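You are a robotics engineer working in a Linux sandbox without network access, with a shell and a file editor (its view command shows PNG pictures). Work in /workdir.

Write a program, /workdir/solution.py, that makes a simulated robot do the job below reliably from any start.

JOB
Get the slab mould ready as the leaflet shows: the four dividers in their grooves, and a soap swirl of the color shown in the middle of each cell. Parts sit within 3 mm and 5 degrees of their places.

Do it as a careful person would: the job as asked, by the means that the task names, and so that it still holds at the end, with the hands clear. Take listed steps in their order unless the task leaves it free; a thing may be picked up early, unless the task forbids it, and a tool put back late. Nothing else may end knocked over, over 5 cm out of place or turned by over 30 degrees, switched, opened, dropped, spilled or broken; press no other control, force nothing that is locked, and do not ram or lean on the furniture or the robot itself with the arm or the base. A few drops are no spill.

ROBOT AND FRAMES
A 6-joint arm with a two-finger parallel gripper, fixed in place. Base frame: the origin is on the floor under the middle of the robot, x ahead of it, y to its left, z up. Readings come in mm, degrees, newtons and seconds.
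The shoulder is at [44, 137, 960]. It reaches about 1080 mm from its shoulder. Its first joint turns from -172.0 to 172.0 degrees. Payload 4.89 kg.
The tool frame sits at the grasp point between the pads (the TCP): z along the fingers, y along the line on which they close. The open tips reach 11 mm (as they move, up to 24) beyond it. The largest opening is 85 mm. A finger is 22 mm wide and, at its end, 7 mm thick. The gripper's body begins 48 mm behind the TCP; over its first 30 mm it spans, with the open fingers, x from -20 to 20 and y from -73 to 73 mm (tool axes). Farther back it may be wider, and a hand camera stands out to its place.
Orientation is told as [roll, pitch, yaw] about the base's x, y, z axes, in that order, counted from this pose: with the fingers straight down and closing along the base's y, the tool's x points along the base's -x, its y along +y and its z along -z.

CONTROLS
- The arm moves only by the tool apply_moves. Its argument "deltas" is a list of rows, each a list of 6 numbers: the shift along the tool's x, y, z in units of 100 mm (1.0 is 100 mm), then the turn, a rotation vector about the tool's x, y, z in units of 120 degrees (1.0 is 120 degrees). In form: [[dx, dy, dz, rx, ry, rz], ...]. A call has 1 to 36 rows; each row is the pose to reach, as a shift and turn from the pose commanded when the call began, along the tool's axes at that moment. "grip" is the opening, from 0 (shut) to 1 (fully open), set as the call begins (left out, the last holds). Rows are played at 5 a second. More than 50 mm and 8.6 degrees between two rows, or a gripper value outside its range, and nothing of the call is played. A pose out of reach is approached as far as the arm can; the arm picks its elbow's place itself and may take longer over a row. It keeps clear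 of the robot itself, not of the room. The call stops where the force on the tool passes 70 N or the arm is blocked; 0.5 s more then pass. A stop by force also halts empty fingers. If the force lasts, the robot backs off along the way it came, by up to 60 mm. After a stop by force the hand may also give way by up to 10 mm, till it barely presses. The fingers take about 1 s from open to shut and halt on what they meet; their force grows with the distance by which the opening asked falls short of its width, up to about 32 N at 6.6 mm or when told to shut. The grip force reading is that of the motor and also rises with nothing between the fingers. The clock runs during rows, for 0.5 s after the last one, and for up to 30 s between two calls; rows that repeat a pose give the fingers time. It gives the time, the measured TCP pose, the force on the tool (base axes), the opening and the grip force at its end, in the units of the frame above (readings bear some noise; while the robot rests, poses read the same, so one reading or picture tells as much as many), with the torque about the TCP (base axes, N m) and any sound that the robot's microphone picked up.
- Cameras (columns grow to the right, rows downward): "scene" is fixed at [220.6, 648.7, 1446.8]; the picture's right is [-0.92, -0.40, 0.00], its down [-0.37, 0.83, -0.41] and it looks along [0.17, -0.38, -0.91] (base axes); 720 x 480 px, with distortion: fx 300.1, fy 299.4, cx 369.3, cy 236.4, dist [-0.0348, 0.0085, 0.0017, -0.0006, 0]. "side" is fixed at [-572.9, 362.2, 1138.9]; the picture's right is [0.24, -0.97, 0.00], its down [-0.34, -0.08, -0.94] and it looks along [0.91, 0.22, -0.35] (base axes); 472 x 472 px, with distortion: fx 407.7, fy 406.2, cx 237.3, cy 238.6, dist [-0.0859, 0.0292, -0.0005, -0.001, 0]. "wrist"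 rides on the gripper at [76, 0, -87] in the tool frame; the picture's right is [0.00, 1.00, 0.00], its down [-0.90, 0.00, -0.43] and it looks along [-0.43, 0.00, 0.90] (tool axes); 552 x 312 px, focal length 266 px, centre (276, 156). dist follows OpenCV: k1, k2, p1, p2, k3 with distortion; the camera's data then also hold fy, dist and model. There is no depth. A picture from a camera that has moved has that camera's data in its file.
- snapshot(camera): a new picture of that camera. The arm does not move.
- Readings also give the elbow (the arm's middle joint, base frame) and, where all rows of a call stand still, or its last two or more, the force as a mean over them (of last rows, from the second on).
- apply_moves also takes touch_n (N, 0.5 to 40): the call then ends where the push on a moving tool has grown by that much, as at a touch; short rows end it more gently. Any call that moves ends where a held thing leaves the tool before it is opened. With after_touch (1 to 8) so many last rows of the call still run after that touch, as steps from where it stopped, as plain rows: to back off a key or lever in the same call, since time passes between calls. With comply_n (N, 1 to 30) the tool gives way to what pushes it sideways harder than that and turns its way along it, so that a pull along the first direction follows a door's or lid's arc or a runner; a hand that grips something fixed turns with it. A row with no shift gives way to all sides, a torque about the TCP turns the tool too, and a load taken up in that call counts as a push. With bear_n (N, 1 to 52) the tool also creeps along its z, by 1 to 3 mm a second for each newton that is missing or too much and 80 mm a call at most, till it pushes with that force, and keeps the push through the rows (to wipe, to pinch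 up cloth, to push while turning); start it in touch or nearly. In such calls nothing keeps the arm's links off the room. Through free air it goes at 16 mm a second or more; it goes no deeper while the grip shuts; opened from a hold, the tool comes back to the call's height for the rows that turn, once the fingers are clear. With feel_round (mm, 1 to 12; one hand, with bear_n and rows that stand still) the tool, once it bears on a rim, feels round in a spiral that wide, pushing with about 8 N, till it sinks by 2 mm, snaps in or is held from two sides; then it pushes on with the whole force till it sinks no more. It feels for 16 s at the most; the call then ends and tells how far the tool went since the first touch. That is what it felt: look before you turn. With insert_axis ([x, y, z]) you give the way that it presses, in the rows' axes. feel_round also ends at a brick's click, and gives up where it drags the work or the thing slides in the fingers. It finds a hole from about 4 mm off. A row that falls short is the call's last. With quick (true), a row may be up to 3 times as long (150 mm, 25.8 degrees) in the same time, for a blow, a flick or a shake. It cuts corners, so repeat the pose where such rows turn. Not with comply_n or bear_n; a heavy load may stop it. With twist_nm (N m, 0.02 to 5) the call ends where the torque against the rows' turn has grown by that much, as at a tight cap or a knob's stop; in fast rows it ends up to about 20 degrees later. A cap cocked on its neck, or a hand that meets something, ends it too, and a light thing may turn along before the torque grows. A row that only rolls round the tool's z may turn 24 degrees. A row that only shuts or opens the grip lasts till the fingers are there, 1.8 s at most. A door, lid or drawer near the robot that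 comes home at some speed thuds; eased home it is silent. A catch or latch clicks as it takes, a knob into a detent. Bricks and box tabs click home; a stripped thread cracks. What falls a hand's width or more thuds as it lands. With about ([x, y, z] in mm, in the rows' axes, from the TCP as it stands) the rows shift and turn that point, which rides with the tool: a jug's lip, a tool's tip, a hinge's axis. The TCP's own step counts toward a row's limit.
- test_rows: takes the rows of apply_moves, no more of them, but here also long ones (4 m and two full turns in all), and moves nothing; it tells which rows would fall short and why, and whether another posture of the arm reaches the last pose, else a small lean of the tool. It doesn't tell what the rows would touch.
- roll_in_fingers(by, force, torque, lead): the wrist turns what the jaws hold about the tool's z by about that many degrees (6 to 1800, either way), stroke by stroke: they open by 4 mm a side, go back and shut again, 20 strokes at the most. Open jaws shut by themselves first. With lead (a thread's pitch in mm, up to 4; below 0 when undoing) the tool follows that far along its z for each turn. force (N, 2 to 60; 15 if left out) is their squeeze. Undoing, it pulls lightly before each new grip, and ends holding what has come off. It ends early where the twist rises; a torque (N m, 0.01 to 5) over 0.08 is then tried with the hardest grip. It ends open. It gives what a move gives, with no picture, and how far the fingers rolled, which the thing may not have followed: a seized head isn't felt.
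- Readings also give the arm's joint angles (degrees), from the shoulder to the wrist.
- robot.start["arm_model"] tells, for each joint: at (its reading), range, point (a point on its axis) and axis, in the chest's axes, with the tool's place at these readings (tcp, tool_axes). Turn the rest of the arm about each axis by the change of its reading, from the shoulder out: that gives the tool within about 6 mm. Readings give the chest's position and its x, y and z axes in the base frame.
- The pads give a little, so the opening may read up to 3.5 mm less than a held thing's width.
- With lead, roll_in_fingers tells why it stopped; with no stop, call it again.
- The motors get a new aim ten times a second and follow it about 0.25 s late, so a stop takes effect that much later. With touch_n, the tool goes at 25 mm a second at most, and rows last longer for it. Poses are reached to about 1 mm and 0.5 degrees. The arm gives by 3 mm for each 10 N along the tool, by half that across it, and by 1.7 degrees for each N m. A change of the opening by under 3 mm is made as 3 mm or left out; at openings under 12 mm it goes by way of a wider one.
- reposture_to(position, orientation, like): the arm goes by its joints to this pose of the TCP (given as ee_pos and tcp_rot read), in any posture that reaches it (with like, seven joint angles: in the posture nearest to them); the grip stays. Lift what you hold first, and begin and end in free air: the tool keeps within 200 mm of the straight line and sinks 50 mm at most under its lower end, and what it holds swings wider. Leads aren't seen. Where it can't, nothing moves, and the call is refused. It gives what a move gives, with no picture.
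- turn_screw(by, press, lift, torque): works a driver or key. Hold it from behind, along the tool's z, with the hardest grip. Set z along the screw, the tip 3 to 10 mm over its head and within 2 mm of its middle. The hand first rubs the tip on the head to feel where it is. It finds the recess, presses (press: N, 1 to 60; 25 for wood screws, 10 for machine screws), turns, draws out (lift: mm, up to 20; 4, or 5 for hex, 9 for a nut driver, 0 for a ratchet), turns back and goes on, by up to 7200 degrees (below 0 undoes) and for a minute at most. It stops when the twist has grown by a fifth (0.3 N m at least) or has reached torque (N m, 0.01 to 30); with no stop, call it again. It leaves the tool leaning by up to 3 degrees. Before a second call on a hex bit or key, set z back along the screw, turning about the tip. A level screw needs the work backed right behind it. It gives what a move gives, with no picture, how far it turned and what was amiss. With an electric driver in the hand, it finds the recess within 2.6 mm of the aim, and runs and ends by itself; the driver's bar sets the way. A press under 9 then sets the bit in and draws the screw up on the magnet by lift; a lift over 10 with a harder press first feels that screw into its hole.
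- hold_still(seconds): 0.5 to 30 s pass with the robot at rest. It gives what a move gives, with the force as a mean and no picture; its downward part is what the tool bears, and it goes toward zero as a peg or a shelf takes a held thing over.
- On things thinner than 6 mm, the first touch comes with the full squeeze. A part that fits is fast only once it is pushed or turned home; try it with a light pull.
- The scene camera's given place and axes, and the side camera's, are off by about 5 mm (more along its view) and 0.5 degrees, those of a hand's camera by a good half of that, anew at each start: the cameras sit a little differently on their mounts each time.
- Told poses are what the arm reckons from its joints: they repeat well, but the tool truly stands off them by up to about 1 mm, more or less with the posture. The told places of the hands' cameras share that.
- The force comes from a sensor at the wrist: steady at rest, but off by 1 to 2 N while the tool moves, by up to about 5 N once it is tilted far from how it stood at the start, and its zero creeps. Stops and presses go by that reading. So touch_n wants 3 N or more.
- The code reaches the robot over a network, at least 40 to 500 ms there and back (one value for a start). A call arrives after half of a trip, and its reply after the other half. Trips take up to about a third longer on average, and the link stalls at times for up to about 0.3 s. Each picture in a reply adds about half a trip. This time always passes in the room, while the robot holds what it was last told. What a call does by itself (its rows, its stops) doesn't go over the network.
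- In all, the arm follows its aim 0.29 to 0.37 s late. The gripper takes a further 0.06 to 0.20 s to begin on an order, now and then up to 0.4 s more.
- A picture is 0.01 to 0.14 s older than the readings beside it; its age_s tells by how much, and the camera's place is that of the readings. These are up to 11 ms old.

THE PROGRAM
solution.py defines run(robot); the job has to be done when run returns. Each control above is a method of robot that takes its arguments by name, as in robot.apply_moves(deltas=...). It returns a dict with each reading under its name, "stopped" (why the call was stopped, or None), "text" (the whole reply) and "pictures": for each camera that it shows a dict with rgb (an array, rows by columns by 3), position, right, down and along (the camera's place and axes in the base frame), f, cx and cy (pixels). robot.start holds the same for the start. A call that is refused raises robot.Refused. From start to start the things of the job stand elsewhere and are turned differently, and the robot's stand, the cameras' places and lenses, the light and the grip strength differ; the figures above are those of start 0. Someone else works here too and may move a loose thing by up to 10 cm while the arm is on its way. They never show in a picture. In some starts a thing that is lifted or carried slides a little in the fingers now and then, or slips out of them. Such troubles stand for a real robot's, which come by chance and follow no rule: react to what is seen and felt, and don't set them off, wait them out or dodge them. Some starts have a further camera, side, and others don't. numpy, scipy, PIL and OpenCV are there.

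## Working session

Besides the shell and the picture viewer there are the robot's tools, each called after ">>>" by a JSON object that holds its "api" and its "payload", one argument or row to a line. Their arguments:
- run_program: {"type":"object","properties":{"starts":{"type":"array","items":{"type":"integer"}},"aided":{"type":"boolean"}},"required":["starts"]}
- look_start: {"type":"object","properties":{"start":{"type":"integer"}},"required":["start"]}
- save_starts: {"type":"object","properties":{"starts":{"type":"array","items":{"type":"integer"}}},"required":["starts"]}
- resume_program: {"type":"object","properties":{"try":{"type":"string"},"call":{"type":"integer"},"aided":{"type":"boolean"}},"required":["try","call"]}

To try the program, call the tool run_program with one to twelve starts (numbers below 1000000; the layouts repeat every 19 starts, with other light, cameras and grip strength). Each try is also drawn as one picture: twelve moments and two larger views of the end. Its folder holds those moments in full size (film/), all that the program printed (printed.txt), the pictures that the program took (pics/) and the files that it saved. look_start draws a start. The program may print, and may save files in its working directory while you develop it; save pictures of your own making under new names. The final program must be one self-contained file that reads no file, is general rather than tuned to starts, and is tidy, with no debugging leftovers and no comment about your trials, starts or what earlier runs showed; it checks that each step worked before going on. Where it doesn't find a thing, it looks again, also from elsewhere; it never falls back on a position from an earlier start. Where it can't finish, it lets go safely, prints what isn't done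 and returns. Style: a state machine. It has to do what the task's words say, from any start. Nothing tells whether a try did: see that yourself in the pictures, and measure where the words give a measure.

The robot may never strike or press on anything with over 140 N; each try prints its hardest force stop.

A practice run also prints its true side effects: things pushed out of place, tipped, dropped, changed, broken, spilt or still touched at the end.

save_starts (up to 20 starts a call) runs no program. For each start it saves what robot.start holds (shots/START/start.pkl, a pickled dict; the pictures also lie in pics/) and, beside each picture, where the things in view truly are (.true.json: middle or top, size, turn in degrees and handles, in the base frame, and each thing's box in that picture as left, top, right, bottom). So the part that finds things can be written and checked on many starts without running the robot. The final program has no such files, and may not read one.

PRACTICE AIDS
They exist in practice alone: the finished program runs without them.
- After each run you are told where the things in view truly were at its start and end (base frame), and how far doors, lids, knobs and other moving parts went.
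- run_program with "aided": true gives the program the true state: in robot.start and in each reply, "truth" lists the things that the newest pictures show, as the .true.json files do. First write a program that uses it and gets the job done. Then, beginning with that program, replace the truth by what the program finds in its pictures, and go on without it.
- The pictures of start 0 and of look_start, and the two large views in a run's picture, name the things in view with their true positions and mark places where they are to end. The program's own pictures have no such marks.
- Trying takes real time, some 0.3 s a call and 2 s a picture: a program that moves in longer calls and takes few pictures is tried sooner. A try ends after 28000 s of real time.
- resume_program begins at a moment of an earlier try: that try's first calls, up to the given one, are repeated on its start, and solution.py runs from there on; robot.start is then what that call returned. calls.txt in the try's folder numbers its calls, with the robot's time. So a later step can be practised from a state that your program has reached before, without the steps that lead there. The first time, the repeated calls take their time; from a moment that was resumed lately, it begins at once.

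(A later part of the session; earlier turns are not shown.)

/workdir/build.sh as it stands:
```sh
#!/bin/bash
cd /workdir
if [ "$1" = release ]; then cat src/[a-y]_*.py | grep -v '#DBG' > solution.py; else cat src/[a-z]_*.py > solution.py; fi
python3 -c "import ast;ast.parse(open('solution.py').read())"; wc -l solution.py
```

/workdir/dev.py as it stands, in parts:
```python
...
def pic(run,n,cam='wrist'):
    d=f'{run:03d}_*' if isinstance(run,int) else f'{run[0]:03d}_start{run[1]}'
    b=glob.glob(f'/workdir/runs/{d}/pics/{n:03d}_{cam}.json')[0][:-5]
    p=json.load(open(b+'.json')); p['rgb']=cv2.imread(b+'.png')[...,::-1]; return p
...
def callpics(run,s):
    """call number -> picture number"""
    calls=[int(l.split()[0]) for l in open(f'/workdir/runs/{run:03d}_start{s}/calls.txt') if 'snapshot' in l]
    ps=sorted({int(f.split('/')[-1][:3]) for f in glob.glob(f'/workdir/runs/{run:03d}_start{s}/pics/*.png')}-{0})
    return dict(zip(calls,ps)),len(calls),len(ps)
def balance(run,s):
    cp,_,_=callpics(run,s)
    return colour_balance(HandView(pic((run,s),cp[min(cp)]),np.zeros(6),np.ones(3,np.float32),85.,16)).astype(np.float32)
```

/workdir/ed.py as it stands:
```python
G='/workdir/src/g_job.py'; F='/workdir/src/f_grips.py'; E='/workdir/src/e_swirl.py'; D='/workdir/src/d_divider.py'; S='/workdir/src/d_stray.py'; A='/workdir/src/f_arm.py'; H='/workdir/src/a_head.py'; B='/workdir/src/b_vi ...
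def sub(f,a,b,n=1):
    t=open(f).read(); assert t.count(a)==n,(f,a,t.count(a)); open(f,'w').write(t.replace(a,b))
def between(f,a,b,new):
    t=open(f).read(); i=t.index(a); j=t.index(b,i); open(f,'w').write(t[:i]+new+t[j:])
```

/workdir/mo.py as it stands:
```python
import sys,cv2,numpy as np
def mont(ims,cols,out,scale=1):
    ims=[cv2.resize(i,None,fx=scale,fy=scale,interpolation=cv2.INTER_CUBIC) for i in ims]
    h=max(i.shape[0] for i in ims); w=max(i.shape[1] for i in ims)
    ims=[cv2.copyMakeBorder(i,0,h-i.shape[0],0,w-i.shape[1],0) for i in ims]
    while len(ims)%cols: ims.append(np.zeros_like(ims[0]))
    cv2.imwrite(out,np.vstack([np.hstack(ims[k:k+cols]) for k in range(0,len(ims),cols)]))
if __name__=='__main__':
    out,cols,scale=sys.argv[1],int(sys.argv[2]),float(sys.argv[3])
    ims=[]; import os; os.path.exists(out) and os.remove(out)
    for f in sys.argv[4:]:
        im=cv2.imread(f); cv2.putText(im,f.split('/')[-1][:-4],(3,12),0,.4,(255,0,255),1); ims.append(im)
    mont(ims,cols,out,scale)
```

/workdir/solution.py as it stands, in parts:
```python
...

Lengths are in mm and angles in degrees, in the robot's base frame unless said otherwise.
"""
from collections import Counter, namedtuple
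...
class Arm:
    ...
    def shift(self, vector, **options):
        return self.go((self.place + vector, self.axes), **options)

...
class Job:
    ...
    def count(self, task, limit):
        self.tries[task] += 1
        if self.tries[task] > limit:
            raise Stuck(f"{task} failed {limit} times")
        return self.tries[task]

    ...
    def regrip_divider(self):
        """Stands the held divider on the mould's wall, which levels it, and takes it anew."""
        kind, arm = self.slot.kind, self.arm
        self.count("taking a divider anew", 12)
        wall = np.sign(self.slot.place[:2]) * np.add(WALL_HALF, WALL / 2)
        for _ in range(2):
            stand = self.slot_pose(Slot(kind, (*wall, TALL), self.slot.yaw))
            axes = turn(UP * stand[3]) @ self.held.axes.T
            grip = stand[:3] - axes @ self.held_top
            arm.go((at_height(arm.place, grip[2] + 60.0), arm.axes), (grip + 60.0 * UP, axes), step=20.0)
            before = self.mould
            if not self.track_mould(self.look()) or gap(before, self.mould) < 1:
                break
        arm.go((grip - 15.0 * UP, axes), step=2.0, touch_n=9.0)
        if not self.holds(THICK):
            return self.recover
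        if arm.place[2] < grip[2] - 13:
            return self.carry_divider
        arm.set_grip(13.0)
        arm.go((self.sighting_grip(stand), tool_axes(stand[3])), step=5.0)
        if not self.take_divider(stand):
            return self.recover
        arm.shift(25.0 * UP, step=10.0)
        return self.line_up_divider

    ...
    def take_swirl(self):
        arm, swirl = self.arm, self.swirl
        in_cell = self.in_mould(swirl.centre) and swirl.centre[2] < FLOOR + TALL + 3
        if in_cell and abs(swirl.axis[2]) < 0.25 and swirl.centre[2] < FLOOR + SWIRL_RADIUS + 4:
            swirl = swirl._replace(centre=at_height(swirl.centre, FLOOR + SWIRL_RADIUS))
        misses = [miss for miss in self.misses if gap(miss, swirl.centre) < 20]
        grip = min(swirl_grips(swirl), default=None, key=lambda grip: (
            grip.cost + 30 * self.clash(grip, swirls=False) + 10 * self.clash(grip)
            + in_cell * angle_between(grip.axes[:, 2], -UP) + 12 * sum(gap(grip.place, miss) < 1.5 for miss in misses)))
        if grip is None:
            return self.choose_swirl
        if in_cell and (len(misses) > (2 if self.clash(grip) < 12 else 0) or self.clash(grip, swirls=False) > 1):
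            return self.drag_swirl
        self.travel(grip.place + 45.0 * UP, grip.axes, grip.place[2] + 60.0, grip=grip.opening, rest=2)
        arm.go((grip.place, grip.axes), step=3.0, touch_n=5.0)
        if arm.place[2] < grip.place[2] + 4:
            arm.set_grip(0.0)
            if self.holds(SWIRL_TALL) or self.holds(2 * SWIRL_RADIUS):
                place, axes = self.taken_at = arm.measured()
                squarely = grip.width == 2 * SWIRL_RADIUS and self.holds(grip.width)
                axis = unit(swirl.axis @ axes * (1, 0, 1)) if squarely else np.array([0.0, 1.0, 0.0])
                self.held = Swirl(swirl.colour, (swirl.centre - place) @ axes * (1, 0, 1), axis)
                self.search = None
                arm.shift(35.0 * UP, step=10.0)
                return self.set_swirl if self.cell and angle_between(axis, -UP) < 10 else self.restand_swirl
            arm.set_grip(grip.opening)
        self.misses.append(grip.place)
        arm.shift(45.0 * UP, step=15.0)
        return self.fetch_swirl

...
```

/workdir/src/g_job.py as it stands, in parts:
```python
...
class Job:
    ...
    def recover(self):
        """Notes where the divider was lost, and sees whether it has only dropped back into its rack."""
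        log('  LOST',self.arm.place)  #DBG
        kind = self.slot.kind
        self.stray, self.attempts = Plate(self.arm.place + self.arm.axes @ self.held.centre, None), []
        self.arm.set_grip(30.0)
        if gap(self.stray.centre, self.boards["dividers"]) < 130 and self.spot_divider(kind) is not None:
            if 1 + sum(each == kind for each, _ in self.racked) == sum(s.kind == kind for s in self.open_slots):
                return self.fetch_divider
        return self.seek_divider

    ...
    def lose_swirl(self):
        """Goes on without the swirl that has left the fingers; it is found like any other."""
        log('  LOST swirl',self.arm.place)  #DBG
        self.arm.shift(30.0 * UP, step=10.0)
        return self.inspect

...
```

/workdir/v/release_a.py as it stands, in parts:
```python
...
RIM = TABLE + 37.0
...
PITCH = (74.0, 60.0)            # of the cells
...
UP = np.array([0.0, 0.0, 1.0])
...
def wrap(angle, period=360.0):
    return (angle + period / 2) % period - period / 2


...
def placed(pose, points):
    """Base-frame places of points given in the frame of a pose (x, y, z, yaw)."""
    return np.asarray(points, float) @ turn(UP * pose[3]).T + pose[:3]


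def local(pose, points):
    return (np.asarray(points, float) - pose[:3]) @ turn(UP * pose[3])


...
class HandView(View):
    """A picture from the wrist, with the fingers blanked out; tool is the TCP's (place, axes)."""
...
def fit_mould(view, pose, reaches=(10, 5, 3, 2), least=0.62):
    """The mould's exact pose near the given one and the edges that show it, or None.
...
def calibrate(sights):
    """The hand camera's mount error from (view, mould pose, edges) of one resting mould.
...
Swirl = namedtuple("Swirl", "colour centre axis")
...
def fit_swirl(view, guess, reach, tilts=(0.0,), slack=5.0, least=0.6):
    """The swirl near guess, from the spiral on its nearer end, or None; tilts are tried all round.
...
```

```bash
cd /workdir && cat > t_bias.py <<'EOF'
from dev import *
run=int(sys.argv[1]); res=[]; sh=[]; own=[]
for line in open(f'v/r{run}.txt'):
    s,m,d,w=[np.array(p.split(),float) for p in line.split('|')]; s=int(s[0]); w=w.reshape(9,2)
    cp,_,_=callpics(run,s); ns=list(cp.values()); bal=balance(run,s)
    pose=np.r_[m[:2],RIM,m[2]]; mount=np.zeros(6)
    for it in range(2):
        sights=[]
        for n in ns[1:6]:
            v=HandView(pic((run,s),n),mount,bal,85.,16); f=fit_mould(v,pose)
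            if f: sights.append((v,*f))
        mount,pose,_=calibrate(sights)
    v=HandView(pic((run,s),ns[-1]),mount,bal,85.,4); p=fit_mould(v,np.r_[m[:2],RIM,m[2]])[0]
    T=np.r_[m[:2],RIM,m[2]]; E=[];O=[];C=[]
    for x in w:
        t=local(T,np.r_[x,762])[:2]; c=np.round(t/PITCH)*PITCH
        sw=fit_swirl(v,Swirl(None,placed(p,np.r_[c,-15]),UP),6.,slack=.3)
        o=local(p,sw.centre)[:2]-c; O.append(o); E.append(t-c-o); C.append(c)
    E,O,C=map(np.array,(E,O,C)); shift=E.mean(0); tan=C[:,::-1]*[-1,1]; rot=((E-shift)*tan).sum()/(tan**2).sum(); sc=((E-shift)*C).sum()/(C**2).sum()
    r=E-shift-rot*tan-sc*C; res.append(r); sh.append(np.r_[shift,np.degrees(rot),sc*95]); own+=list(np.hypot(*O.T))
    print(s,len(sights),'own max %.2f'%np.hypot(*O.T).max(),'own mean',O.mean(0),'shift',shift,'rot %.2f scale %.2f'%(np.degrees(rot),sc*95),'res sd %.2f'%r.std(),'own yaw',round(wrap(p[3]-m[2],180),2))
print('resid sd',np.concatenate(res).std()*np.sqrt(18/14),'(rounding alone 0.29); rms of shift,rot,scale',np.sqrt((np.array(sh)**2).mean(0)),np.percentile(own,[50,90,97,100]))
EOF
python3 t_bias.py 39
```

```text
51 5 own max 1.35 own mean [0.44 0.41] shift [0.01 0.14] rot 0.19 scale -0.36 res sd 0.32 own yaw 0.15
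52 5 own max 1.21 own mean [-0.33 -0.38] shift [ 0.48 -0.17] rot -0.08 scale -0.22 res sd 0.35 own yaw -0.03
53 5 own max 1.00 own mean [-0.15 -0.42] shift [-0.01  0.05] rot -0.01 scale -0.44 res sd 0.34 own yaw -0.14
54 5 own max 1.16 own mean [ 0.   -0.21] shift [-0.33  0.24] rot 0.26 scale -0.10 res sd 0.28 own yaw 0.14
55 5 own max 1.23 own mean [-0.01 -0.32] shift [ 0.34 -0.05] rot 0.08 scale -0.53 res sd 0.24 own yaw 0.08
56 5 own max 0.90 own mean [-0.28  0.09] shift [ 0.5  -0.54] rot -0.39 scale -0.20 res sd 0.31 own yaw -0.1
57 5 own max 1.18 own mean [-0.24 -0.44] shift [-0.1  -0.05] rot 0.26 scale -0.39 res sd 0.27 own yaw 0.26
58 5 own max 1.29 own mean [0.08 0.1 ] shift [-0.05  0.36] rot -0.08 scale -0.49 res sd 0.30 own yaw -0.27
59 5 own max 0.76 own mean [-0.01 -0.2 ] shift [-0.21 -0.47] rot 0.50 scale -0.42 res sd 0.31 own yaw 0.51
60 5 own max 1.27 own mean [-0.3  -0.58] shift [-0.41 -0.33] rot 0.28 scale -0.60 res sd 0.35 own yaw 0.35
61 5 own max 0.95 own mean [-0.05 -0.34] shift [0.63 0.48] rot 0.23 scale -0.24 res sd 0.27 own yaw 0.25
62 5 own max 1.28 own mean [ 0.01 -0.68] shift [0.32 0.09] rot -0.16 scale -0.45 res sd 0.32 own yaw -0.23
resid sd 0.34712489031679516 (rounding alone 0.29); rms of shift,rot,scale [0.35 0.3  0.25 0.4 ] [0.66 1.18 1.29 1.35]
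```

```bash
cd /workdir && python3 - <<'EOF'
from ed import *
sub(G,'''        log('  LOST',self.arm.place)  #DBG
''','''        log('  LOST',self.arm.place)  #DBG
        print("A divider has left the fingers; looking for it.")
''')
sub(G,'''        log('  LOST swirl',self.arm.place)  #DBG
''','''        log('  LOST swirl',self.arm.place)  #DBG
        print("A swirl has left the fingers; looking for it.")
''')
sub(G,'''        self.count("taking a divider anew", 12)
''','''        self.count("taking a divider anew", 12)
        print("A divider does not sit true in the fingers; taking it anew.")
''')
sub(G,'''        self.misses.append(grip.place)
        arm.shift(45.0 * UP, step=15.0)
''','''        print("A grasp at a swirl has missed; looking again.")
        self.misses.append(grip.place)
        arm.shift(45.0 * UP, step=15.0)
''')
sub(H,'''Lengths are in mm and angles in degrees, in the robot's base frame unless said otherwise.
''','''The class Job is a state machine. It finds the mould and calibrates the hand's camera on it; then
inspect looks into the mould before each part and picks what comes next: the long dividers, the
short ones, the swirls. A part that slips or is moved is looked for and taken again.

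Lengths are in mm and angles in degrees, in the robot's base frame unless said otherwise.
''')
EOF
./build.sh release; python3 t_lint.py | head -2; cp solution.py v/release_b.py; head -14 solution.py
```

```text
2030 solution.py
write-only attrs []
long lines []
"""Sets up the slab mould: four dividers into their grooves, a swirl into each cell.

The class Job is a state machine. It finds the mould and calibrates the hand's camera on it; then
inspect looks into the mould before each part and picks what comes next: the long dividers, the
short ones, the swirls. A part that slips or is moved is looked for and taken again.

Lengths are in mm and angles in degrees, in the robot's base frame unless said otherwise.
"""
from collections import Counter, namedtuple
from itertools import combinations, product

import cv2
import numpy as np
from scipy.ndimage import gaussian_filter1d, map_coordinates
```

>>> {"api": "run_program", "payload": {
  "starts": [63,64,65,66,67,68,69,70,71,72,73,74],
  "aided": false
}}

```text
start 63: the program ran to its end; ended at 628 s after 292 calls; force stops 0; side effects: none; picture: runs/040_start63/film.png
truly, at the start (base frame, mm): slab mould middle [261.0, 585.0, 758.0], turned 175.0 degrees; long divider middle [1.0, 533.0, 766.0], turned 99.0 degrees; short divider middle [-98.0, 518.0, 766.0], turned 99.0 degrees; long divider middle [50.0, 541.0, 766.0], turned 99.0 degrees; short divider middle [-48.0, 526.0, 766.0], turned 99.0 degrees; red soap swirl middle [459.0, 481.0, 757.0], turned -6.0 degrees; yellow soap swirl middle [491.0, 528.0, 757.0], turned -57.0 degrees; green soap swirl middle [464.0, 614.0, 755.0], turned -18.0 degrees; yellow soap swirl middle [562.0, 511.0, 757.0], turned 37.0 degrees; green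 soap swirl middle [582.0, 590.0, 757.0], turned 84.0 degrees; red soap swirl middle [530.0, 437.0, 757.0], turned -24.0 degrees; green soap swirl middle [679.0, 551.0, 757.0], turned 17.0 degrees; red soap swirl middle [661.0, 435.0, 755.0], turned 39.0 degrees; yellow soap swirl middle [629.0, 500.0, 757.0], turned -88.0 degrees; divider board middle [-24.0, 530.0, 749.0], turned 9.0 degrees
truly, at the end (base frame, mm): slab mould middle [261.0, 585.0, 758.0], turned 175.0 degrees; long divider middle [259.0, 555.0, 771.0], turned -5.0 degrees; short divider middle [225.0, 588.0, 771.0], turned 85.0 degrees; long divider middle [264.0, 615.0, 771.0], turned -5.0 degrees; short divider middle [299.0, 582.0, 771.0], turned 85.0 degrees; red soap swirl middle [193.0, 649.0, 762.0], turned 38.0 degrees; yellow soap swirl middle [188.0, 589.0, 762.0], turned -11.0 degrees; green soap swirl middle [183.0, 531.0, 762.0], turned 79.0 degrees; yellow soap swirl middle [267.0, 643.0, 762.0], turned 91.0 degrees; green soap swirl middle [262.0, 584.0, 762.0], turned 130.0 degrees; red soap swirl middle [257.0, 525.0, 762.0], turned 33.0 degrees; green soap swirl middle [341.0, 638.0, 762.0], turned 76.0 degrees; red soap swirl middle [335.0, 578.0, 762.0], turned 137.0 degrees; yellow soap swirl middle [331.0, 518.0, 762.0], turned -31.0 degrees; divider board middle [-24.0, 530.0, 749.0], turned 9.0 degrees; swirl board middle [561.0, 515.0, 743.0], turned -14.0 degrees
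A divider does not sit true in the fingers; taking it anew.
The mould is ready: four dividers and nine swirls are in place.

start 64: the program ran to its end; ended at 665 s after 324 calls; force stops 0; side effects: none; picture: runs/040_start64/film.png
truly, at the start (base frame, mm): slab mould middle [655.0, 322.0, 758.0], turned -150.0 degrees; long divider middle [427.0, 528.0, 766.0], turned 63.0 degrees; short divider middle [337.0, 572.0, 766.0], turned 63.0 degrees; long divider middle [471.0, 505.0, 766.0], turned 63.0 degrees; short divider middle [382.0, 550.0, 766.0], turned 63.0 degrees; red soap swirl middle [723.0, 97.0, 757.0], turned -142.0 degrees; yellow soap swirl middle [774.0, 140.0, 757.0], turned -95.0 degrees; green soap swirl middle [820.0, 203.0, 757.0], turned -53.0 degrees; yellow soap swirl middle [819.0, 82.0, 757.0], turned -1.0 degrees; green soap swirl middle [884.0, 132.0, 757.0], turned 46.0 degrees; red soap swirl middle [758.0, 39.0, 757.0], turned 93.0 degrees; green soap swirl middle [922.0, 82.0, 757.0], turned 140.0 degrees; red soap swirl middle [800.0, -14.0, 757.0], turned -173.0 degrees; yellow soap swirl middle [865.0, 31.0, 757.0], turned -126.0 degrees
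truly, at the end (base frame, mm): slab mould middle [655.0, 322.0, 758.0], turned -150.0 degrees; long divider middle [640.0, 348.0, 771.0], turned 30.0 degrees; short divider middle [623.0, 304.0, 771.0], turned -60.0 degrees; long divider middle [670.0, 296.0, 771.0], turned 30.0 degrees; short divider middle [687.0, 341.0, 771.0], turned -60.0 degrees; red soap swirl middle [625.0, 375.0, 762.0], turned 162.0 degrees; yellow soap swirl middle [561.0, 339.0, 762.0], turned -154.0 degrees; green soap swirl middle [690.0, 411.0, 762.0], turned -120.0 degrees; yellow soap swirl middle [719.0, 359.0, 762.0], turned -56.0 degrees; green soap swirl middle [654.0, 322.0, 762.0], turned -15.0 degrees; red soap swirl middle [591.0, 286.0, 762.0], turned 43.0 degrees; green soap swirl middle [620.0, 235.0, 762.0], turned 80.0 degrees; red soap swirl middle [748.0, 307.0, 762.0], turned 132.0 degrees; yellow soap swirl middle [683.0, 271.0, 762.0], turned -176.0 degrees; slab mould leaflet middle [869.0, 576.0, 873.0], turned -60.0 degrees; swirl board middle [821.0, 86.0, 743.0], turned -52.0 degrees
A divider does not sit true in the fingers; taking it anew.
A divider does not sit true in the fingers; taking it anew.
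A divider has left the fingers; looking for it.
A divider does not sit true in the fingers; taking it anew.
The mould is ready: four dividers and nine swirls are in place.

start 65: the program ran to its end; ended at 539 s after 270 calls; force stops 0; side effects: none; picture: runs/040_start65/film.png
truly, at the start (base frame, mm): slab mould middle [341.0, 633.0, 758.0], turned -179.0 degrees; long divider middle [42.0, 580.0, 766.0], turned 81.0 degrees; short divider middle [-57.0, 596.0, 766.0], turned 81.0 degrees; long divider middle [92.0, 572.0, 766.0], turned 81.0 degrees; short divider middle [-7.0, 588.0, 766.0], turned 81.0 degrees; red soap swirl middle [582.0, 489.0, 757.0], turned -86.0 degrees; yellow soap swirl middle [574.0, 556.0, 757.0], turned -39.0 degrees; green soap swirl middle [532.0, 632.0, 757.0], turned 77.0 degrees; yellow soap swirl middle [647.0, 561.0, 757.0], turned 55.0 degrees; green soap swirl middle [642.0, 643.0, 757.0], turned 102.0 degrees; red soap swirl middle [650.0, 487.0, 757.0], turned 149.0 degrees; green soap swirl middle [704.0, 647.0, 757.0], turned -164.0 degrees; red soap swirl middle [717.0, 492.0, 757.0], turned -117.0 degrees; yellow soap swirl middle [715.0, 571.0, 757.0], turned -70.0 degrees
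truly, at the end (base frame, mm): slab mould middle [341.0, 634.0, 758.0], turned -179.0 degrees; long divider middle [341.0, 604.0, 771.0], turned 1.0 degrees; short divider middle [304.0, 633.0, 771.0], turned 91.0 degrees; long divider middle [341.0, 664.0, 771.0], turned 1.0 degrees; short divider middle [378.0, 634.0, 771.0], turned 91.0 degrees; red soap swirl middle [266.0, 692.0, 762.0], turned -32.0 degrees; yellow soap swirl middle [267.0, 632.0, 762.0], turned 35.0 degrees; green soap swirl middle [268.0, 572.0, 762.0], turned 118.0 degrees; yellow soap swirl middle [340.0, 692.0, 762.0], turned 108.0 degrees; green soap swirl middle [341.0, 633.0, 762.0], turned 157.0 degrees; red soap swirl middle [342.0, 574.0, 762.0], turned -153.0 degrees; green soap swirl middle [414.0, 694.0, 762.0], turned -110.0 degrees; red soap swirl middle [415.0, 634.0, 762.0], turned -58.0 degrees; yellow soap swirl middle [415.0, 574.0, 762.0], turned -66.0 degrees; slab mould leaflet middle [324.0, 946.0, 873.0], turned 17.0 degrees; swirl board middle [645.0, 565.0, 743.0], turned 4.0 degrees
The mould is ready: four dividers and nine swirls are in place.

start 66: the program ran to its end; ended at 559 s after 271 calls; force stops 0; side effects: none; picture: runs/040_start66/film.png
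truly, at the start (base frame, mm): slab mould middle [304.0, 583.0, 758.0], turned 3.0 degrees; long divider middle [33.0, 520.0, 766.0], turned 98.0 degrees; short divider middle [-66.0, 506.0, 766.0], turned 98.0 degrees; long divider middle [82.0, 527.0, 766.0], turned 98.0 degrees; short divider middle [-17.0, 513.0, 766.0], turned 98.0 degrees; red soap swirl middle [590.0, 454.0, 757.0], turned -75.0 degrees; yellow soap swirl middle [570.0, 518.0, 757.0], turned -28.0 degrees; green soap swirl middle [549.0, 598.0, 757.0], turned 19.0 degrees; yellow soap swirl middle [640.0, 538.0, 757.0], turned 66.0 degrees; green soap swirl middle [619.0, 617.0, 757.0], turned 113.0 degrees; red soap swirl middle [657.0, 465.0, 757.0], turned 160.0 degrees; green soap swirl middle [700.0, 633.0, 757.0], turned 84.0 degrees; red soap swirl middle [737.0, 495.0, 757.0], turned -160.0 degrees; yellow soap swirl middle [705.0, 561.0, 757.0], turned -59.0 degrees
truly, at the end (base frame, mm): slab mould middle [304.0, 583.0, 758.0], turned 3.0 degrees; long divider middle [305.0, 553.0, 771.0], turned 3.0 degrees; short divider middle [267.0, 582.0, 771.0], turned 93.0 degrees; long divider middle [302.0, 613.0, 771.0], turned 3.0 degrees; short divider middle [341.0, 585.0, 771.0], turned 93.0 degrees; red soap swirl middle [227.0, 637.0, 762.0], turned -12.0 degrees; yellow soap swirl middle [229.0, 579.0, 762.0], turned 32.0 degrees; green soap swirl middle [233.0, 520.0, 762.0], turned 69.0 degrees; yellow soap swirl middle [301.0, 642.0, 762.0], turned 124.0 degrees; green soap swirl middle [303.0, 583.0, 762.0], turned 169.0 degrees; red soap swirl middle [306.0, 523.0, 762.0], turned -132.0 degrees; green soap swirl middle [374.0, 647.0, 762.0], turned 138.0 degrees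; red soap swirl middle [377.0, 586.0, 762.0], turned -93.0 degrees; yellow soap swirl middle [380.0, 525.0, 762.0], turned -2.0 degrees; divider board middle [8.0, 517.0, 749.0], turned 8.0 degrees; slab mould leaflet middle [463.0, 877.0, 873.0], turned -4.0 degrees
The mould is ready: four dividers and nine swirls are in place.

start 67: the program ran to its end; ended at 658 s after 307 calls; force stops 0; side effects: none; picture: runs/040_start67/film.png
truly, at the start (base frame, mm): slab mould middle [505.0, 270.0, 758.0], turned -38.0 degrees; long divider middle [273.0, 446.0, 766.0], turned 45.0 degrees; short divider middle [202.0, 517.0, 766.0], turned 45.0 degrees; long divider middle [308.0, 411.0, 766.0], turned 45.0 degrees; short divider middle [237.0, 481.0, 766.0], turned 45.0 degrees; red soap swirl middle [572.0, 36.0, 757.0], turned 114.0 degrees; yellow soap swirl middle [619.0, 70.0, 757.0], turned -87.0 degrees; green soap swirl middle [677.0, 129.0, 757.0], turned -40.0 degrees; yellow soap swirl middle [672.0, 20.0, 757.0], turned 7.0 degrees; green soap swirl middle [729.0, 79.0, 757.0], turned 54.0 degrees; red soap swirl middle [619.0, -32.0, 757.0], turned 101.0 degrees; green soap swirl middle [774.0, 35.0, 757.0], turned 148.0 degrees; red soap swirl middle [668.0, -78.0, 757.0], turned -165.0 degrees; yellow soap swirl middle [725.0, -23.0, 757.0], turned -118.0 degrees; swirl board middle [673.0, 24.0, 743.0], turned -44.0 degrees
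truly, at the end (base frame, mm): slab mould middle [505.0, 269.0, 758.0], turned -39.0 degrees; long divider middle [486.0, 246.0, 771.0], turned -39.0 degrees; short divider middle [476.0, 293.0, 771.0], turned 52.0 degrees; long divider middle [523.0, 293.0, 771.0], turned -39.0 degrees; short divider middle [533.0, 246.0, 771.0], turned 51.0 degrees; red soap swirl middle [483.0, 362.0, 762.0], turned 171.0 degrees; yellow soap swirl middle [447.0, 315.0, 762.0], turned -30.0 degrees; green soap swirl middle [410.0, 268.0, 762.0], turned 39.0 degrees; yellow soap swirl middle [542.0, 316.0, 762.0], turned 69.0 degrees; green soap swirl middle [505.0, 269.0, 762.0], turned 114.0 degrees; red soap swirl middle [467.0, 223.0, 762.0], turned 171.0 degrees; green soap swirl middle [599.0, 270.0, 762.0], turned -151.0 degrees; red soap swirl middle [562.0, 223.0, 762.0], turned -96.0 degrees; yellow soap swirl middle [525.0, 177.0, 762.0], turned -57.0 degrees; swirl board middle [673.0, 24.0, 743.0], turned -44.0 degrees; slab mould leaflet middle [774.0, 473.0, 873.0], turned -59.0 degrees
A grasp at a swirl has missed; looking again.
The mould is ready: four dividers and nine swirls are in place.

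start 68: the program ran to its end; ended at 819 s after 356 calls; force stops 0; side effects: none; picture: runs/040_start68/film.png
truly, at the start (base frame, mm): slab mould middle [296.0, 682.0, 758.0], turned -83.0 degrees; long divider middle [9.0, 680.0, 766.0], turned 75.0 degrees; short divider middle [-88.0, 706.0, 766.0], turned 75.0 degrees; long divider middle [57.0, 668.0, 766.0], turned 75.0 degrees; short divider middle [-39.0, 693.0, 766.0], turned 75.0 degrees; red soap swirl middle [480.0, 572.0, 757.0], turned -99.0 degrees; yellow soap swirl middle [466.0, 638.0, 757.0], turned 121.0 degrees; green soap swirl middle [501.0, 721.0, 757.0], turned -5.0 degrees; yellow soap swirl middle [559.0, 628.0, 757.0], turned 42.0 degrees; green soap swirl middle [573.0, 709.0, 757.0], turned 89.0 degrees; red soap swirl middle [545.0, 555.0, 757.0], turned 136.0 degrees; green soap swirl middle [634.0, 699.0, 757.0], turned -177.0 degrees; red soap swirl middle [612.0, 545.0, 757.0], turned -130.0 degrees; yellow soap swirl middle [628.0, 623.0, 757.0], turned -83.0 degrees; divider board middle [-15.0, 687.0, 749.0], turned -15.0 degrees
truly, at the end (base frame, mm): slab mould middle [296.0, 682.0, 758.0], turned -83.0 degrees; long divider middle [267.0, 679.0, 771.0], turned 97.0 degrees; short divider middle [301.0, 646.0, 771.0], turned 7.0 degrees; long divider middle [326.0, 686.0, 771.0], turned 97.0 degrees; short divider middle [292.0, 719.0, 771.0], turned 7.0 degrees; red soap swirl middle [236.0, 674.0, 762.0], turned -133.0 degrees; yellow soap swirl middle [246.0, 601.0, 762.0], turned 85.0 degrees; green soap swirl middle [228.0, 747.0, 762.0], turned -52.0 degrees; yellow soap swirl middle [287.0, 755.0, 762.0], turned 2.0 degrees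; green soap swirl middle [296.0, 682.0, 762.0], turned 55.0 degrees; red soap swirl middle [304.0, 608.0, 762.0], turned 109.0 degrees; green soap swirl middle [364.0, 616.0, 762.0], turned 150.0 degrees; red soap swirl middle [346.0, 762.0, 762.0], turned -159.0 degrees; yellow soap swirl middle [355.0, 688.0, 762.0], turned -118.0 degrees; swirl board middle [558.0, 632.0, 743.0], turned -9.0 degrees; slab mould leaflet middle [342.0, 1001.0, 873.0], turned 3.0 degrees
A divider has left the fingers; looking for it.
A divider does not sit true in the fingers; taking it anew.
A divider has left the fingers; looking for it.
A divider does not sit true in the fingers; taking it anew.
A divider does not sit true in the fingers; taking it anew.
The mould is ready: four dividers and nine swirls are in place.

start 69: the program ran to its end; ended at 579 s after 270 calls; force stops 0; side effects: none; picture: runs/040_start69/film.png
truly, at the start (base frame, mm): slab mould middle [300.0, 596.0, 758.0], turned 3.0 degrees; long divider middle [-31.0, 585.0, 766.0], turned 77.0 degrees; short divider middle [-128.0, 608.0, 766.0], turned 77.0 degrees; long divider middle [18.0, 574.0, 766.0], turned 77.0 degrees; short divider middle [-79.0, 597.0, 766.0], turned 77.0 degrees; red soap swirl middle [471.0, 444.0, 755.0], turned 173.0 degrees; yellow soap swirl middle [525.0, 504.0, 757.0], turned -51.0 degrees; green soap swirl middle [538.0, 586.0, 757.0], turned -4.0 degrees; yellow soap swirl middle [598.0, 494.0, 757.0], turned 43.0 degrees; green soap swirl middle [610.0, 576.0, 757.0], turned 90.0 degrees; red soap swirl middle [585.0, 421.0, 757.0], turned 137.0 degrees; green soap swirl middle [671.0, 566.0, 757.0], turned -176.0 degrees; red soap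 swirl middle [651.0, 413.0, 757.0], turned -129.0 degrees; yellow soap swirl middle [666.0, 490.0, 757.0], turned -82.0 degrees
truly, at the end (base frame, mm): slab mould middle [300.0, 596.0, 758.0], turned 3.0 degrees; long divider middle [301.0, 566.0, 771.0], turned 3.0 degrees; short divider middle [262.0, 595.0, 771.0], turned 93.0 degrees; long divider middle [298.0, 626.0, 771.0], turned 3.0 degrees; short divider middle [336.0, 598.0, 771.0], turned 93.0 degrees; red soap swirl middle [223.0, 652.0, 762.0], turned -86.0 degrees; yellow soap swirl middle [226.0, 592.0, 762.0], turned 1.0 degrees; green soap swirl middle [230.0, 532.0, 762.0], turned 48.0 degrees; yellow soap swirl middle [298.0, 656.0, 762.0], turned 61.0 degrees; green soap swirl middle [300.0, 596.0, 762.0], turned 145.0 degrees; red soap swirl middle [303.0, 536.0, 762.0], turned -157.0 degrees; green soap swirl middle [371.0, 659.0, 762.0], turned -115.0 degrees; red soap swirl middle [374.0, 599.0, 762.0], turned -55.0 degrees; yellow soap swirl middle [377.0, 539.0, 762.0], turned -16.0 degrees; swirl board middle [596.0, 498.0, 743.0], turned -8.0 degrees; slab mould leaflet middle [270.0, 945.0, 873.0], turned -18.0 degrees
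A grasp at a swirl has missed; looking again.
The mould is ready: four dividers and nine swirls are in place.

start 70: the program ran to its end; ended at 623 s after 280 calls; force stops 0; side effects: none; picture: runs/040_start70/film.png
truly, at the start (base frame, mm): slab mould middle [313.0, 543.0, 758.0], turned 78.0 degrees; long divider middle [24.0, 457.0, 766.0], turned 74.0 degrees; short divider middle [-72.0, 485.0, 766.0], turned 74.0 degrees; long divider middle [72.0, 443.0, 766.0], turned 74.0 degrees; short divider middle [-24.0, 471.0, 766.0], turned 74.0 degrees; red soap swirl middle [603.0, 372.0, 757.0], turned -86.0 degrees; yellow soap swirl middle [551.0, 434.0, 756.0], turned -85.0 degrees; green soap swirl middle [591.0, 521.0, 757.0], turned 8.0 degrees; yellow soap swirl middle [668.0, 444.0, 757.0], turned 55.0 degrees; green soap swirl middle [663.0, 526.0, 757.0], turned 102.0 degrees; red soap swirl middle [671.0, 369.0, 757.0], turned 149.0 degrees; green soap swirl middle [726.0, 529.0, 757.0], turned -164.0 degrees; red soap swirl middle [738.0, 375.0, 757.0], turned -117.0 degrees; yellow soap swirl middle [736.0, 454.0, 757.0], turned -70.0 degrees
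truly, at the end (base frame, mm): slab mould middle [313.0, 543.0, 758.0], turned 78.0 degrees; long divider middle [284.0, 549.0, 771.0], turned 78.0 degrees; short divider middle [306.0, 507.0, 771.0], turned -12.0 degrees; long divider middle [343.0, 537.0, 771.0], turned 78.0 degrees; short divider middle [321.0, 579.0, 771.0], turned -12.0 degrees; red soap swirl middle [254.0, 556.0, 762.0], turned -121.0 degrees; yellow soap swirl middle [239.0, 483.0, 762.0], turned -101.0 degrees; green soap swirl middle [269.0, 628.0, 762.0], turned -34.0 degrees; yellow soap swirl middle [328.0, 615.0, 762.0], turned 17.0 degrees; green soap swirl middle [313.0, 543.0, 762.0], turned 58.0 degrees; red soap swirl middle [298.0, 471.0, 762.0], turned 113.0 degrees; green soap swirl middle [357.0, 458.0, 762.0], turned 149.0 degrees; red soap swirl middle [386.0, 603.0, 762.0], turned -147.0 degrees; yellow soap swirl middle [372.0, 531.0, 762.0], turned -102.0 degrees; divider board middle [0.0, 464.0, 749.0], turned -16.0 degrees; slab mould leaflet middle [440.0, 924.0, 873.0], turned 7.0 degrees
A divider does not sit true in the fingers; taking it anew.
The mould is ready: four dividers and nine swirls are in place.

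start 71: the program ran to its end; ended at 78 s after 69 calls; force stops 0; side effects: none; picture: runs/040_start71/film.png
truly, at the start (base frame, mm): slab mould middle [618.0, 354.0, 758.0], turned -94.0 degrees; long divider middle [419.0, 564.0, 766.0], turned 54.0 degrees; short divider middle [338.0, 623.0, 766.0], turned 54.0 degrees; long divider middle [460.0, 535.0, 766.0], turned 54.0 degrees; short divider middle [379.0, 594.0, 766.0], turned 54.0 degrees; red soap swirl middle [687.0, 118.0, 757.0], turned -135.0 degrees; yellow soap swirl middle [732.0, 168.0, 757.0], turned -88.0 degrees; green soap swirl middle [791.0, 225.0, 757.0], turned -41.0 degrees; yellow soap swirl middle [784.0, 116.0, 757.0], turned 6.0 degrees; green soap swirl middle [842.0, 174.0, 757.0], turned 53.0 degrees; red soap swirl middle [729.0, 65.0, 757.0], turned 100.0 degrees; green soap swirl middle [907.0, 97.0, 757.0], turned -81.0 degrees; red soap swirl middle [777.0, 18.0, 757.0], turned -166.0 degrees; yellow soap swirl middle [836.0, 72.0, 757.0], turned -119.0 degrees; swirl board middle [785.0, 120.0, 743.0], turned -45.0 degrees
truly, at the end (base frame, mm): slab mould middle [618.0, 354.0, 758.0], turned -94.0 degrees; long divider middle [419.0, 564.0, 766.0], turned 54.0 degrees; short divider middle [338.0, 623.0, 766.0], turned 54.0 degrees; long divider middle [460.0, 535.0, 766.0], turned 54.0 degrees; short divider middle [379.0, 594.0, 766.0], turned 54.0 degrees; red soap swirl middle [687.0, 118.0, 757.0], turned -135.0 degrees; yellow soap swirl middle [732.0, 168.0, 757.0], turned -88.0 degrees; green soap swirl middle [791.0, 225.0, 757.0], turned -41.0 degrees; yellow soap swirl middle [784.0, 116.0, 757.0], turned 6.0 degrees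; green soap swirl middle [842.0, 174.0, 757.0], turned 53.0 degrees; red soap swirl middle [729.0, 65.0, 757.0], turned 100.0 degrees; green soap swirl middle [907.0, 97.0, 757.0], turned -81.0 degrees; red soap swirl middle [777.0, 18.0, 757.0], turned -166.0 degrees; yellow soap swirl middle [836.0, 72.0, 757.0], turned -119.0 degrees
Not finished, as finding the dividers failed 6 times. Still to be put in: 4 dividers, and swirls ['red', 'yellow', 'green', 'yellow', 'green', 'red', 'green', 'red', 'yellow'].

start 72: the program ran to its end; ended at 612 s after 297 calls; force stops 0; side effects: none; picture: runs/040_start72/film.png
truly, at the start (base frame, mm): slab mould middle [515.0, 275.0, 758.0], turned -34.0 degrees; long divider middle [304.0, 448.0, 766.0], turned 46.0 degrees; short divider middle [232.0, 517.0, 766.0], turned 46.0 degrees; long divider middle [340.0, 414.0, 766.0], turned 46.0 degrees; short divider middle [268.0, 483.0, 766.0], turned 46.0 degrees; red soap swirl middle [585.0, -5.0, 757.0], turned -143.0 degrees; yellow soap swirl middle [637.0, 37.0, 757.0], turned -96.0 degrees; green soap swirl middle [704.0, 85.0, 757.0], turned -49.0 degrees; yellow soap swirl middle [680.0, -21.0, 757.0], turned -2.0 degrees; green soap swirl middle [747.0, 27.0, 757.0], turned 45.0 degrees; red soap swirl middle [619.0, -64.0, 757.0], turned 92.0 degrees; green soap swirl middle [783.0, -23.0, 757.0], turned 139.0 degrees; red soap swirl middle [684.0, -129.0, 757.0], turned 122.0 degrees; yellow soap swirl middle [725.0, -73.0, 757.0], turned -127.0 degrees; divider board middle [286.0, 465.0, 749.0], turned -44.0 degrees
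truly, at the end (base frame, mm): slab mould middle [515.0, 275.0, 758.0], turned -34.0 degrees; long divider middle [498.0, 251.0, 771.0], turned -34.0 degrees; short divider middle [484.0, 296.0, 771.0], turned 56.0 degrees; long divider middle [532.0, 301.0, 771.0], turned -34.0 degrees; short divider middle [546.0, 255.0, 771.0], turned 56.0 degrees; red soap swirl middle [487.0, 366.0, 762.0], turned -71.0 degrees; yellow soap swirl middle [454.0, 315.0, 762.0], turned -24.0 degrees; green soap swirl middle [421.0, 266.0, 762.0], turned 10.0 degrees; yellow soap swirl middle [549.0, 326.0, 762.0], turned 67.0 degrees; green soap swirl middle [515.0, 275.0, 762.0], turned 115.0 degrees; red soap swirl middle [481.0, 225.0, 762.0], turned 170.0 degrees; green soap swirl middle [610.0, 283.0, 762.0], turned -149.0 degrees; red soap swirl middle [576.0, 233.0, 762.0], turned -157.0 degrees; yellow soap swirl middle [542.0, 183.0, 762.0], turned -51.0 degrees; slab mould leaflet middle [816.0, 398.0, 873.0], turned -46.0 degrees; divider board middle [286.0, 465.0, 749.0], turned -44.0 degrees
The mould is ready: four dividers and nine swirls are in place.

start 73: the program ran to its end; ended at 597 s after 286 calls; force stops 0; side effects: none; picture: runs/040_start73/film.png
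truly, at the start (base frame, mm): slab mould middle [342.0, 593.0, 758.0], turned 6.0 degrees; long divider middle [20.0, 533.0, 766.0], turned 101.0 degrees; short divider middle [-78.0, 514.0, 766.0], turned 101.0 degrees; long divider middle [69.0, 543.0, 766.0], turned 101.0 degrees; short divider middle [-29.0, 524.0, 766.0], turned 101.0 degrees; red soap swirl middle [544.0, 454.0, 757.0], turned -101.0 degrees; yellow soap swirl middle [554.0, 521.0, 757.0], turned -54.0 degrees; green soap swirl middle [570.0, 602.0, 757.0], turned -7.0 degrees; yellow soap swirl middle [625.0, 507.0, 757.0], turned 40.0 degrees; green soap swirl middle [641.0, 588.0, 757.0], turned 87.0 degrees; red soap swirl middle [609.0, 435.0, 757.0], turned 134.0 degrees; green soap swirl middle [702.0, 575.0, 757.0], turned -179.0 degrees; red soap swirl middle [675.0, 423.0, 757.0], turned -132.0 degrees; yellow soap swirl middle [693.0, 500.0, 757.0], turned -85.0 degrees; swirl board middle [624.0, 511.0, 743.0], turned -11.0 degrees
truly, at the end (base frame, mm): slab mould middle [342.0, 594.0, 758.0], turned 6.0 degrees; long divider middle [345.0, 564.0, 771.0], turned 6.0 degrees; short divider middle [305.0, 590.0, 771.0], turned 96.0 degrees; long divider middle [339.0, 624.0, 771.0], turned 6.0 degrees; short divider middle [378.0, 598.0, 771.0], turned 96.0 degrees; red soap swirl middle [262.0, 644.0, 762.0], turned -39.0 degrees; yellow soap swirl middle [268.0, 585.0, 762.0], turned 9.0 degrees; green soap swirl middle [275.0, 525.0, 762.0], turned 52.0 degrees; yellow soap swirl middle [335.0, 653.0, 762.0], turned 106.0 degrees; green soap swirl middle [342.0, 593.0, 762.0], turned 150.0 degrees; red soap swirl middle [348.0, 534.0, 762.0], turned -160.0 degrees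; green soap swirl middle [409.0, 661.0, 762.0], turned -111.0 degrees; red soap swirl middle [415.0, 601.0, 762.0], turned -58.0 degrees; yellow soap swirl middle [422.0, 541.0, 762.0], turned -14.0 degrees; slab mould leaflet middle [440.0, 874.0, 873.0], turned 9.0 degrees; swirl board middle [624.0, 511.0, 743.0], turned -11.0 degrees
A swirl has left the fingers; looking for it.
The mould is ready: four dividers and nine swirls are in place.

start 74: the program ran to its end; ended at 774 s after 352 calls; force stops 0; side effects: none; picture: runs/040_start74/film.png
truly, at the start (base frame, mm): slab mould middle [378.0, 590.0, 758.0], turned 21.0 degrees; long divider middle [67.0, 573.0, 766.0], turned 70.0 degrees; short divider middle [-27.0, 607.0, 766.0], turned 70.0 degrees; long divider middle [114.0, 556.0, 766.0], turned 70.0 degrees; short divider middle [20.0, 590.0, 766.0], turned 70.0 degrees; red soap swirl middle [593.0, 484.0, 757.0], turned -94.0 degrees; yellow soap swirl middle [595.0, 551.0, 757.0], turned -47.0 degrees; green soap swirl middle [603.0, 633.0, 757.0], turned 0.0 degrees; yellow soap swirl middle [668.0, 546.0, 757.0], turned 47.0 degrees; green soap swirl middle [675.0, 627.0, 757.0], turned 94.0 degrees; red soap swirl middle [660.0, 472.0, 757.0], turned 141.0 degrees; green soap swirl middle [785.0, 598.0, 756.0], turned 130.0 degrees; red soap swirl middle [727.0, 467.0, 757.0], turned -125.0 degrees; yellow soap swirl middle [737.0, 546.0, 757.0], turned -78.0 degrees; divider board middle [44.0, 581.0, 749.0], turned -20.0 degrees
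truly, at the end (base frame, mm): slab mould middle [379.0, 590.0, 758.0], turned 21.0 degrees; long divider middle [390.0, 562.0, 771.0], turned -159.0 degrees; short divider middle [344.0, 577.0, 771.0], turned 111.0 degrees; long divider middle [368.0, 618.0, 771.0], turned 21.0 degrees; short divider middle [413.0, 603.0, 771.0], turned 111.0 degrees; red soap swirl middle [288.0, 618.0, 762.0], turned -19.0 degrees; yellow soap swirl middle [310.0, 563.0, 762.0], turned 33.0 degrees; green soap swirl middle [332.0, 506.0, 762.0], turned 69.0 degrees; yellow soap swirl middle [357.0, 645.0, 762.0], turned 129.0 degrees; green soap swirl middle [379.0, 590.0, 762.0], turned 164.0 degrees; red soap swirl middle [400.0, 534.0, 762.0], turned -134.0 degrees; green soap swirl middle [426.0, 672.0, 762.0], turned -110.0 degrees; red soap swirl middle [449.0, 616.0, 762.0], turned -37.0 degrees; yellow soap swirl middle [469.0, 559.0, 762.0], turned -26.0 degrees; swirl board middle [666.0, 550.0, 743.0], turned -4.0 degrees; slab mould leaflet middle [500.0, 933.0, 873.0], turned 0.0 degrees
A divider has left the fingers; looking for it.
A divider does not sit true in the fingers; taking it anew.
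A swirl has left the fingers; looking for it.
The mould is ready: four dividers and nine swirls are in place.
```

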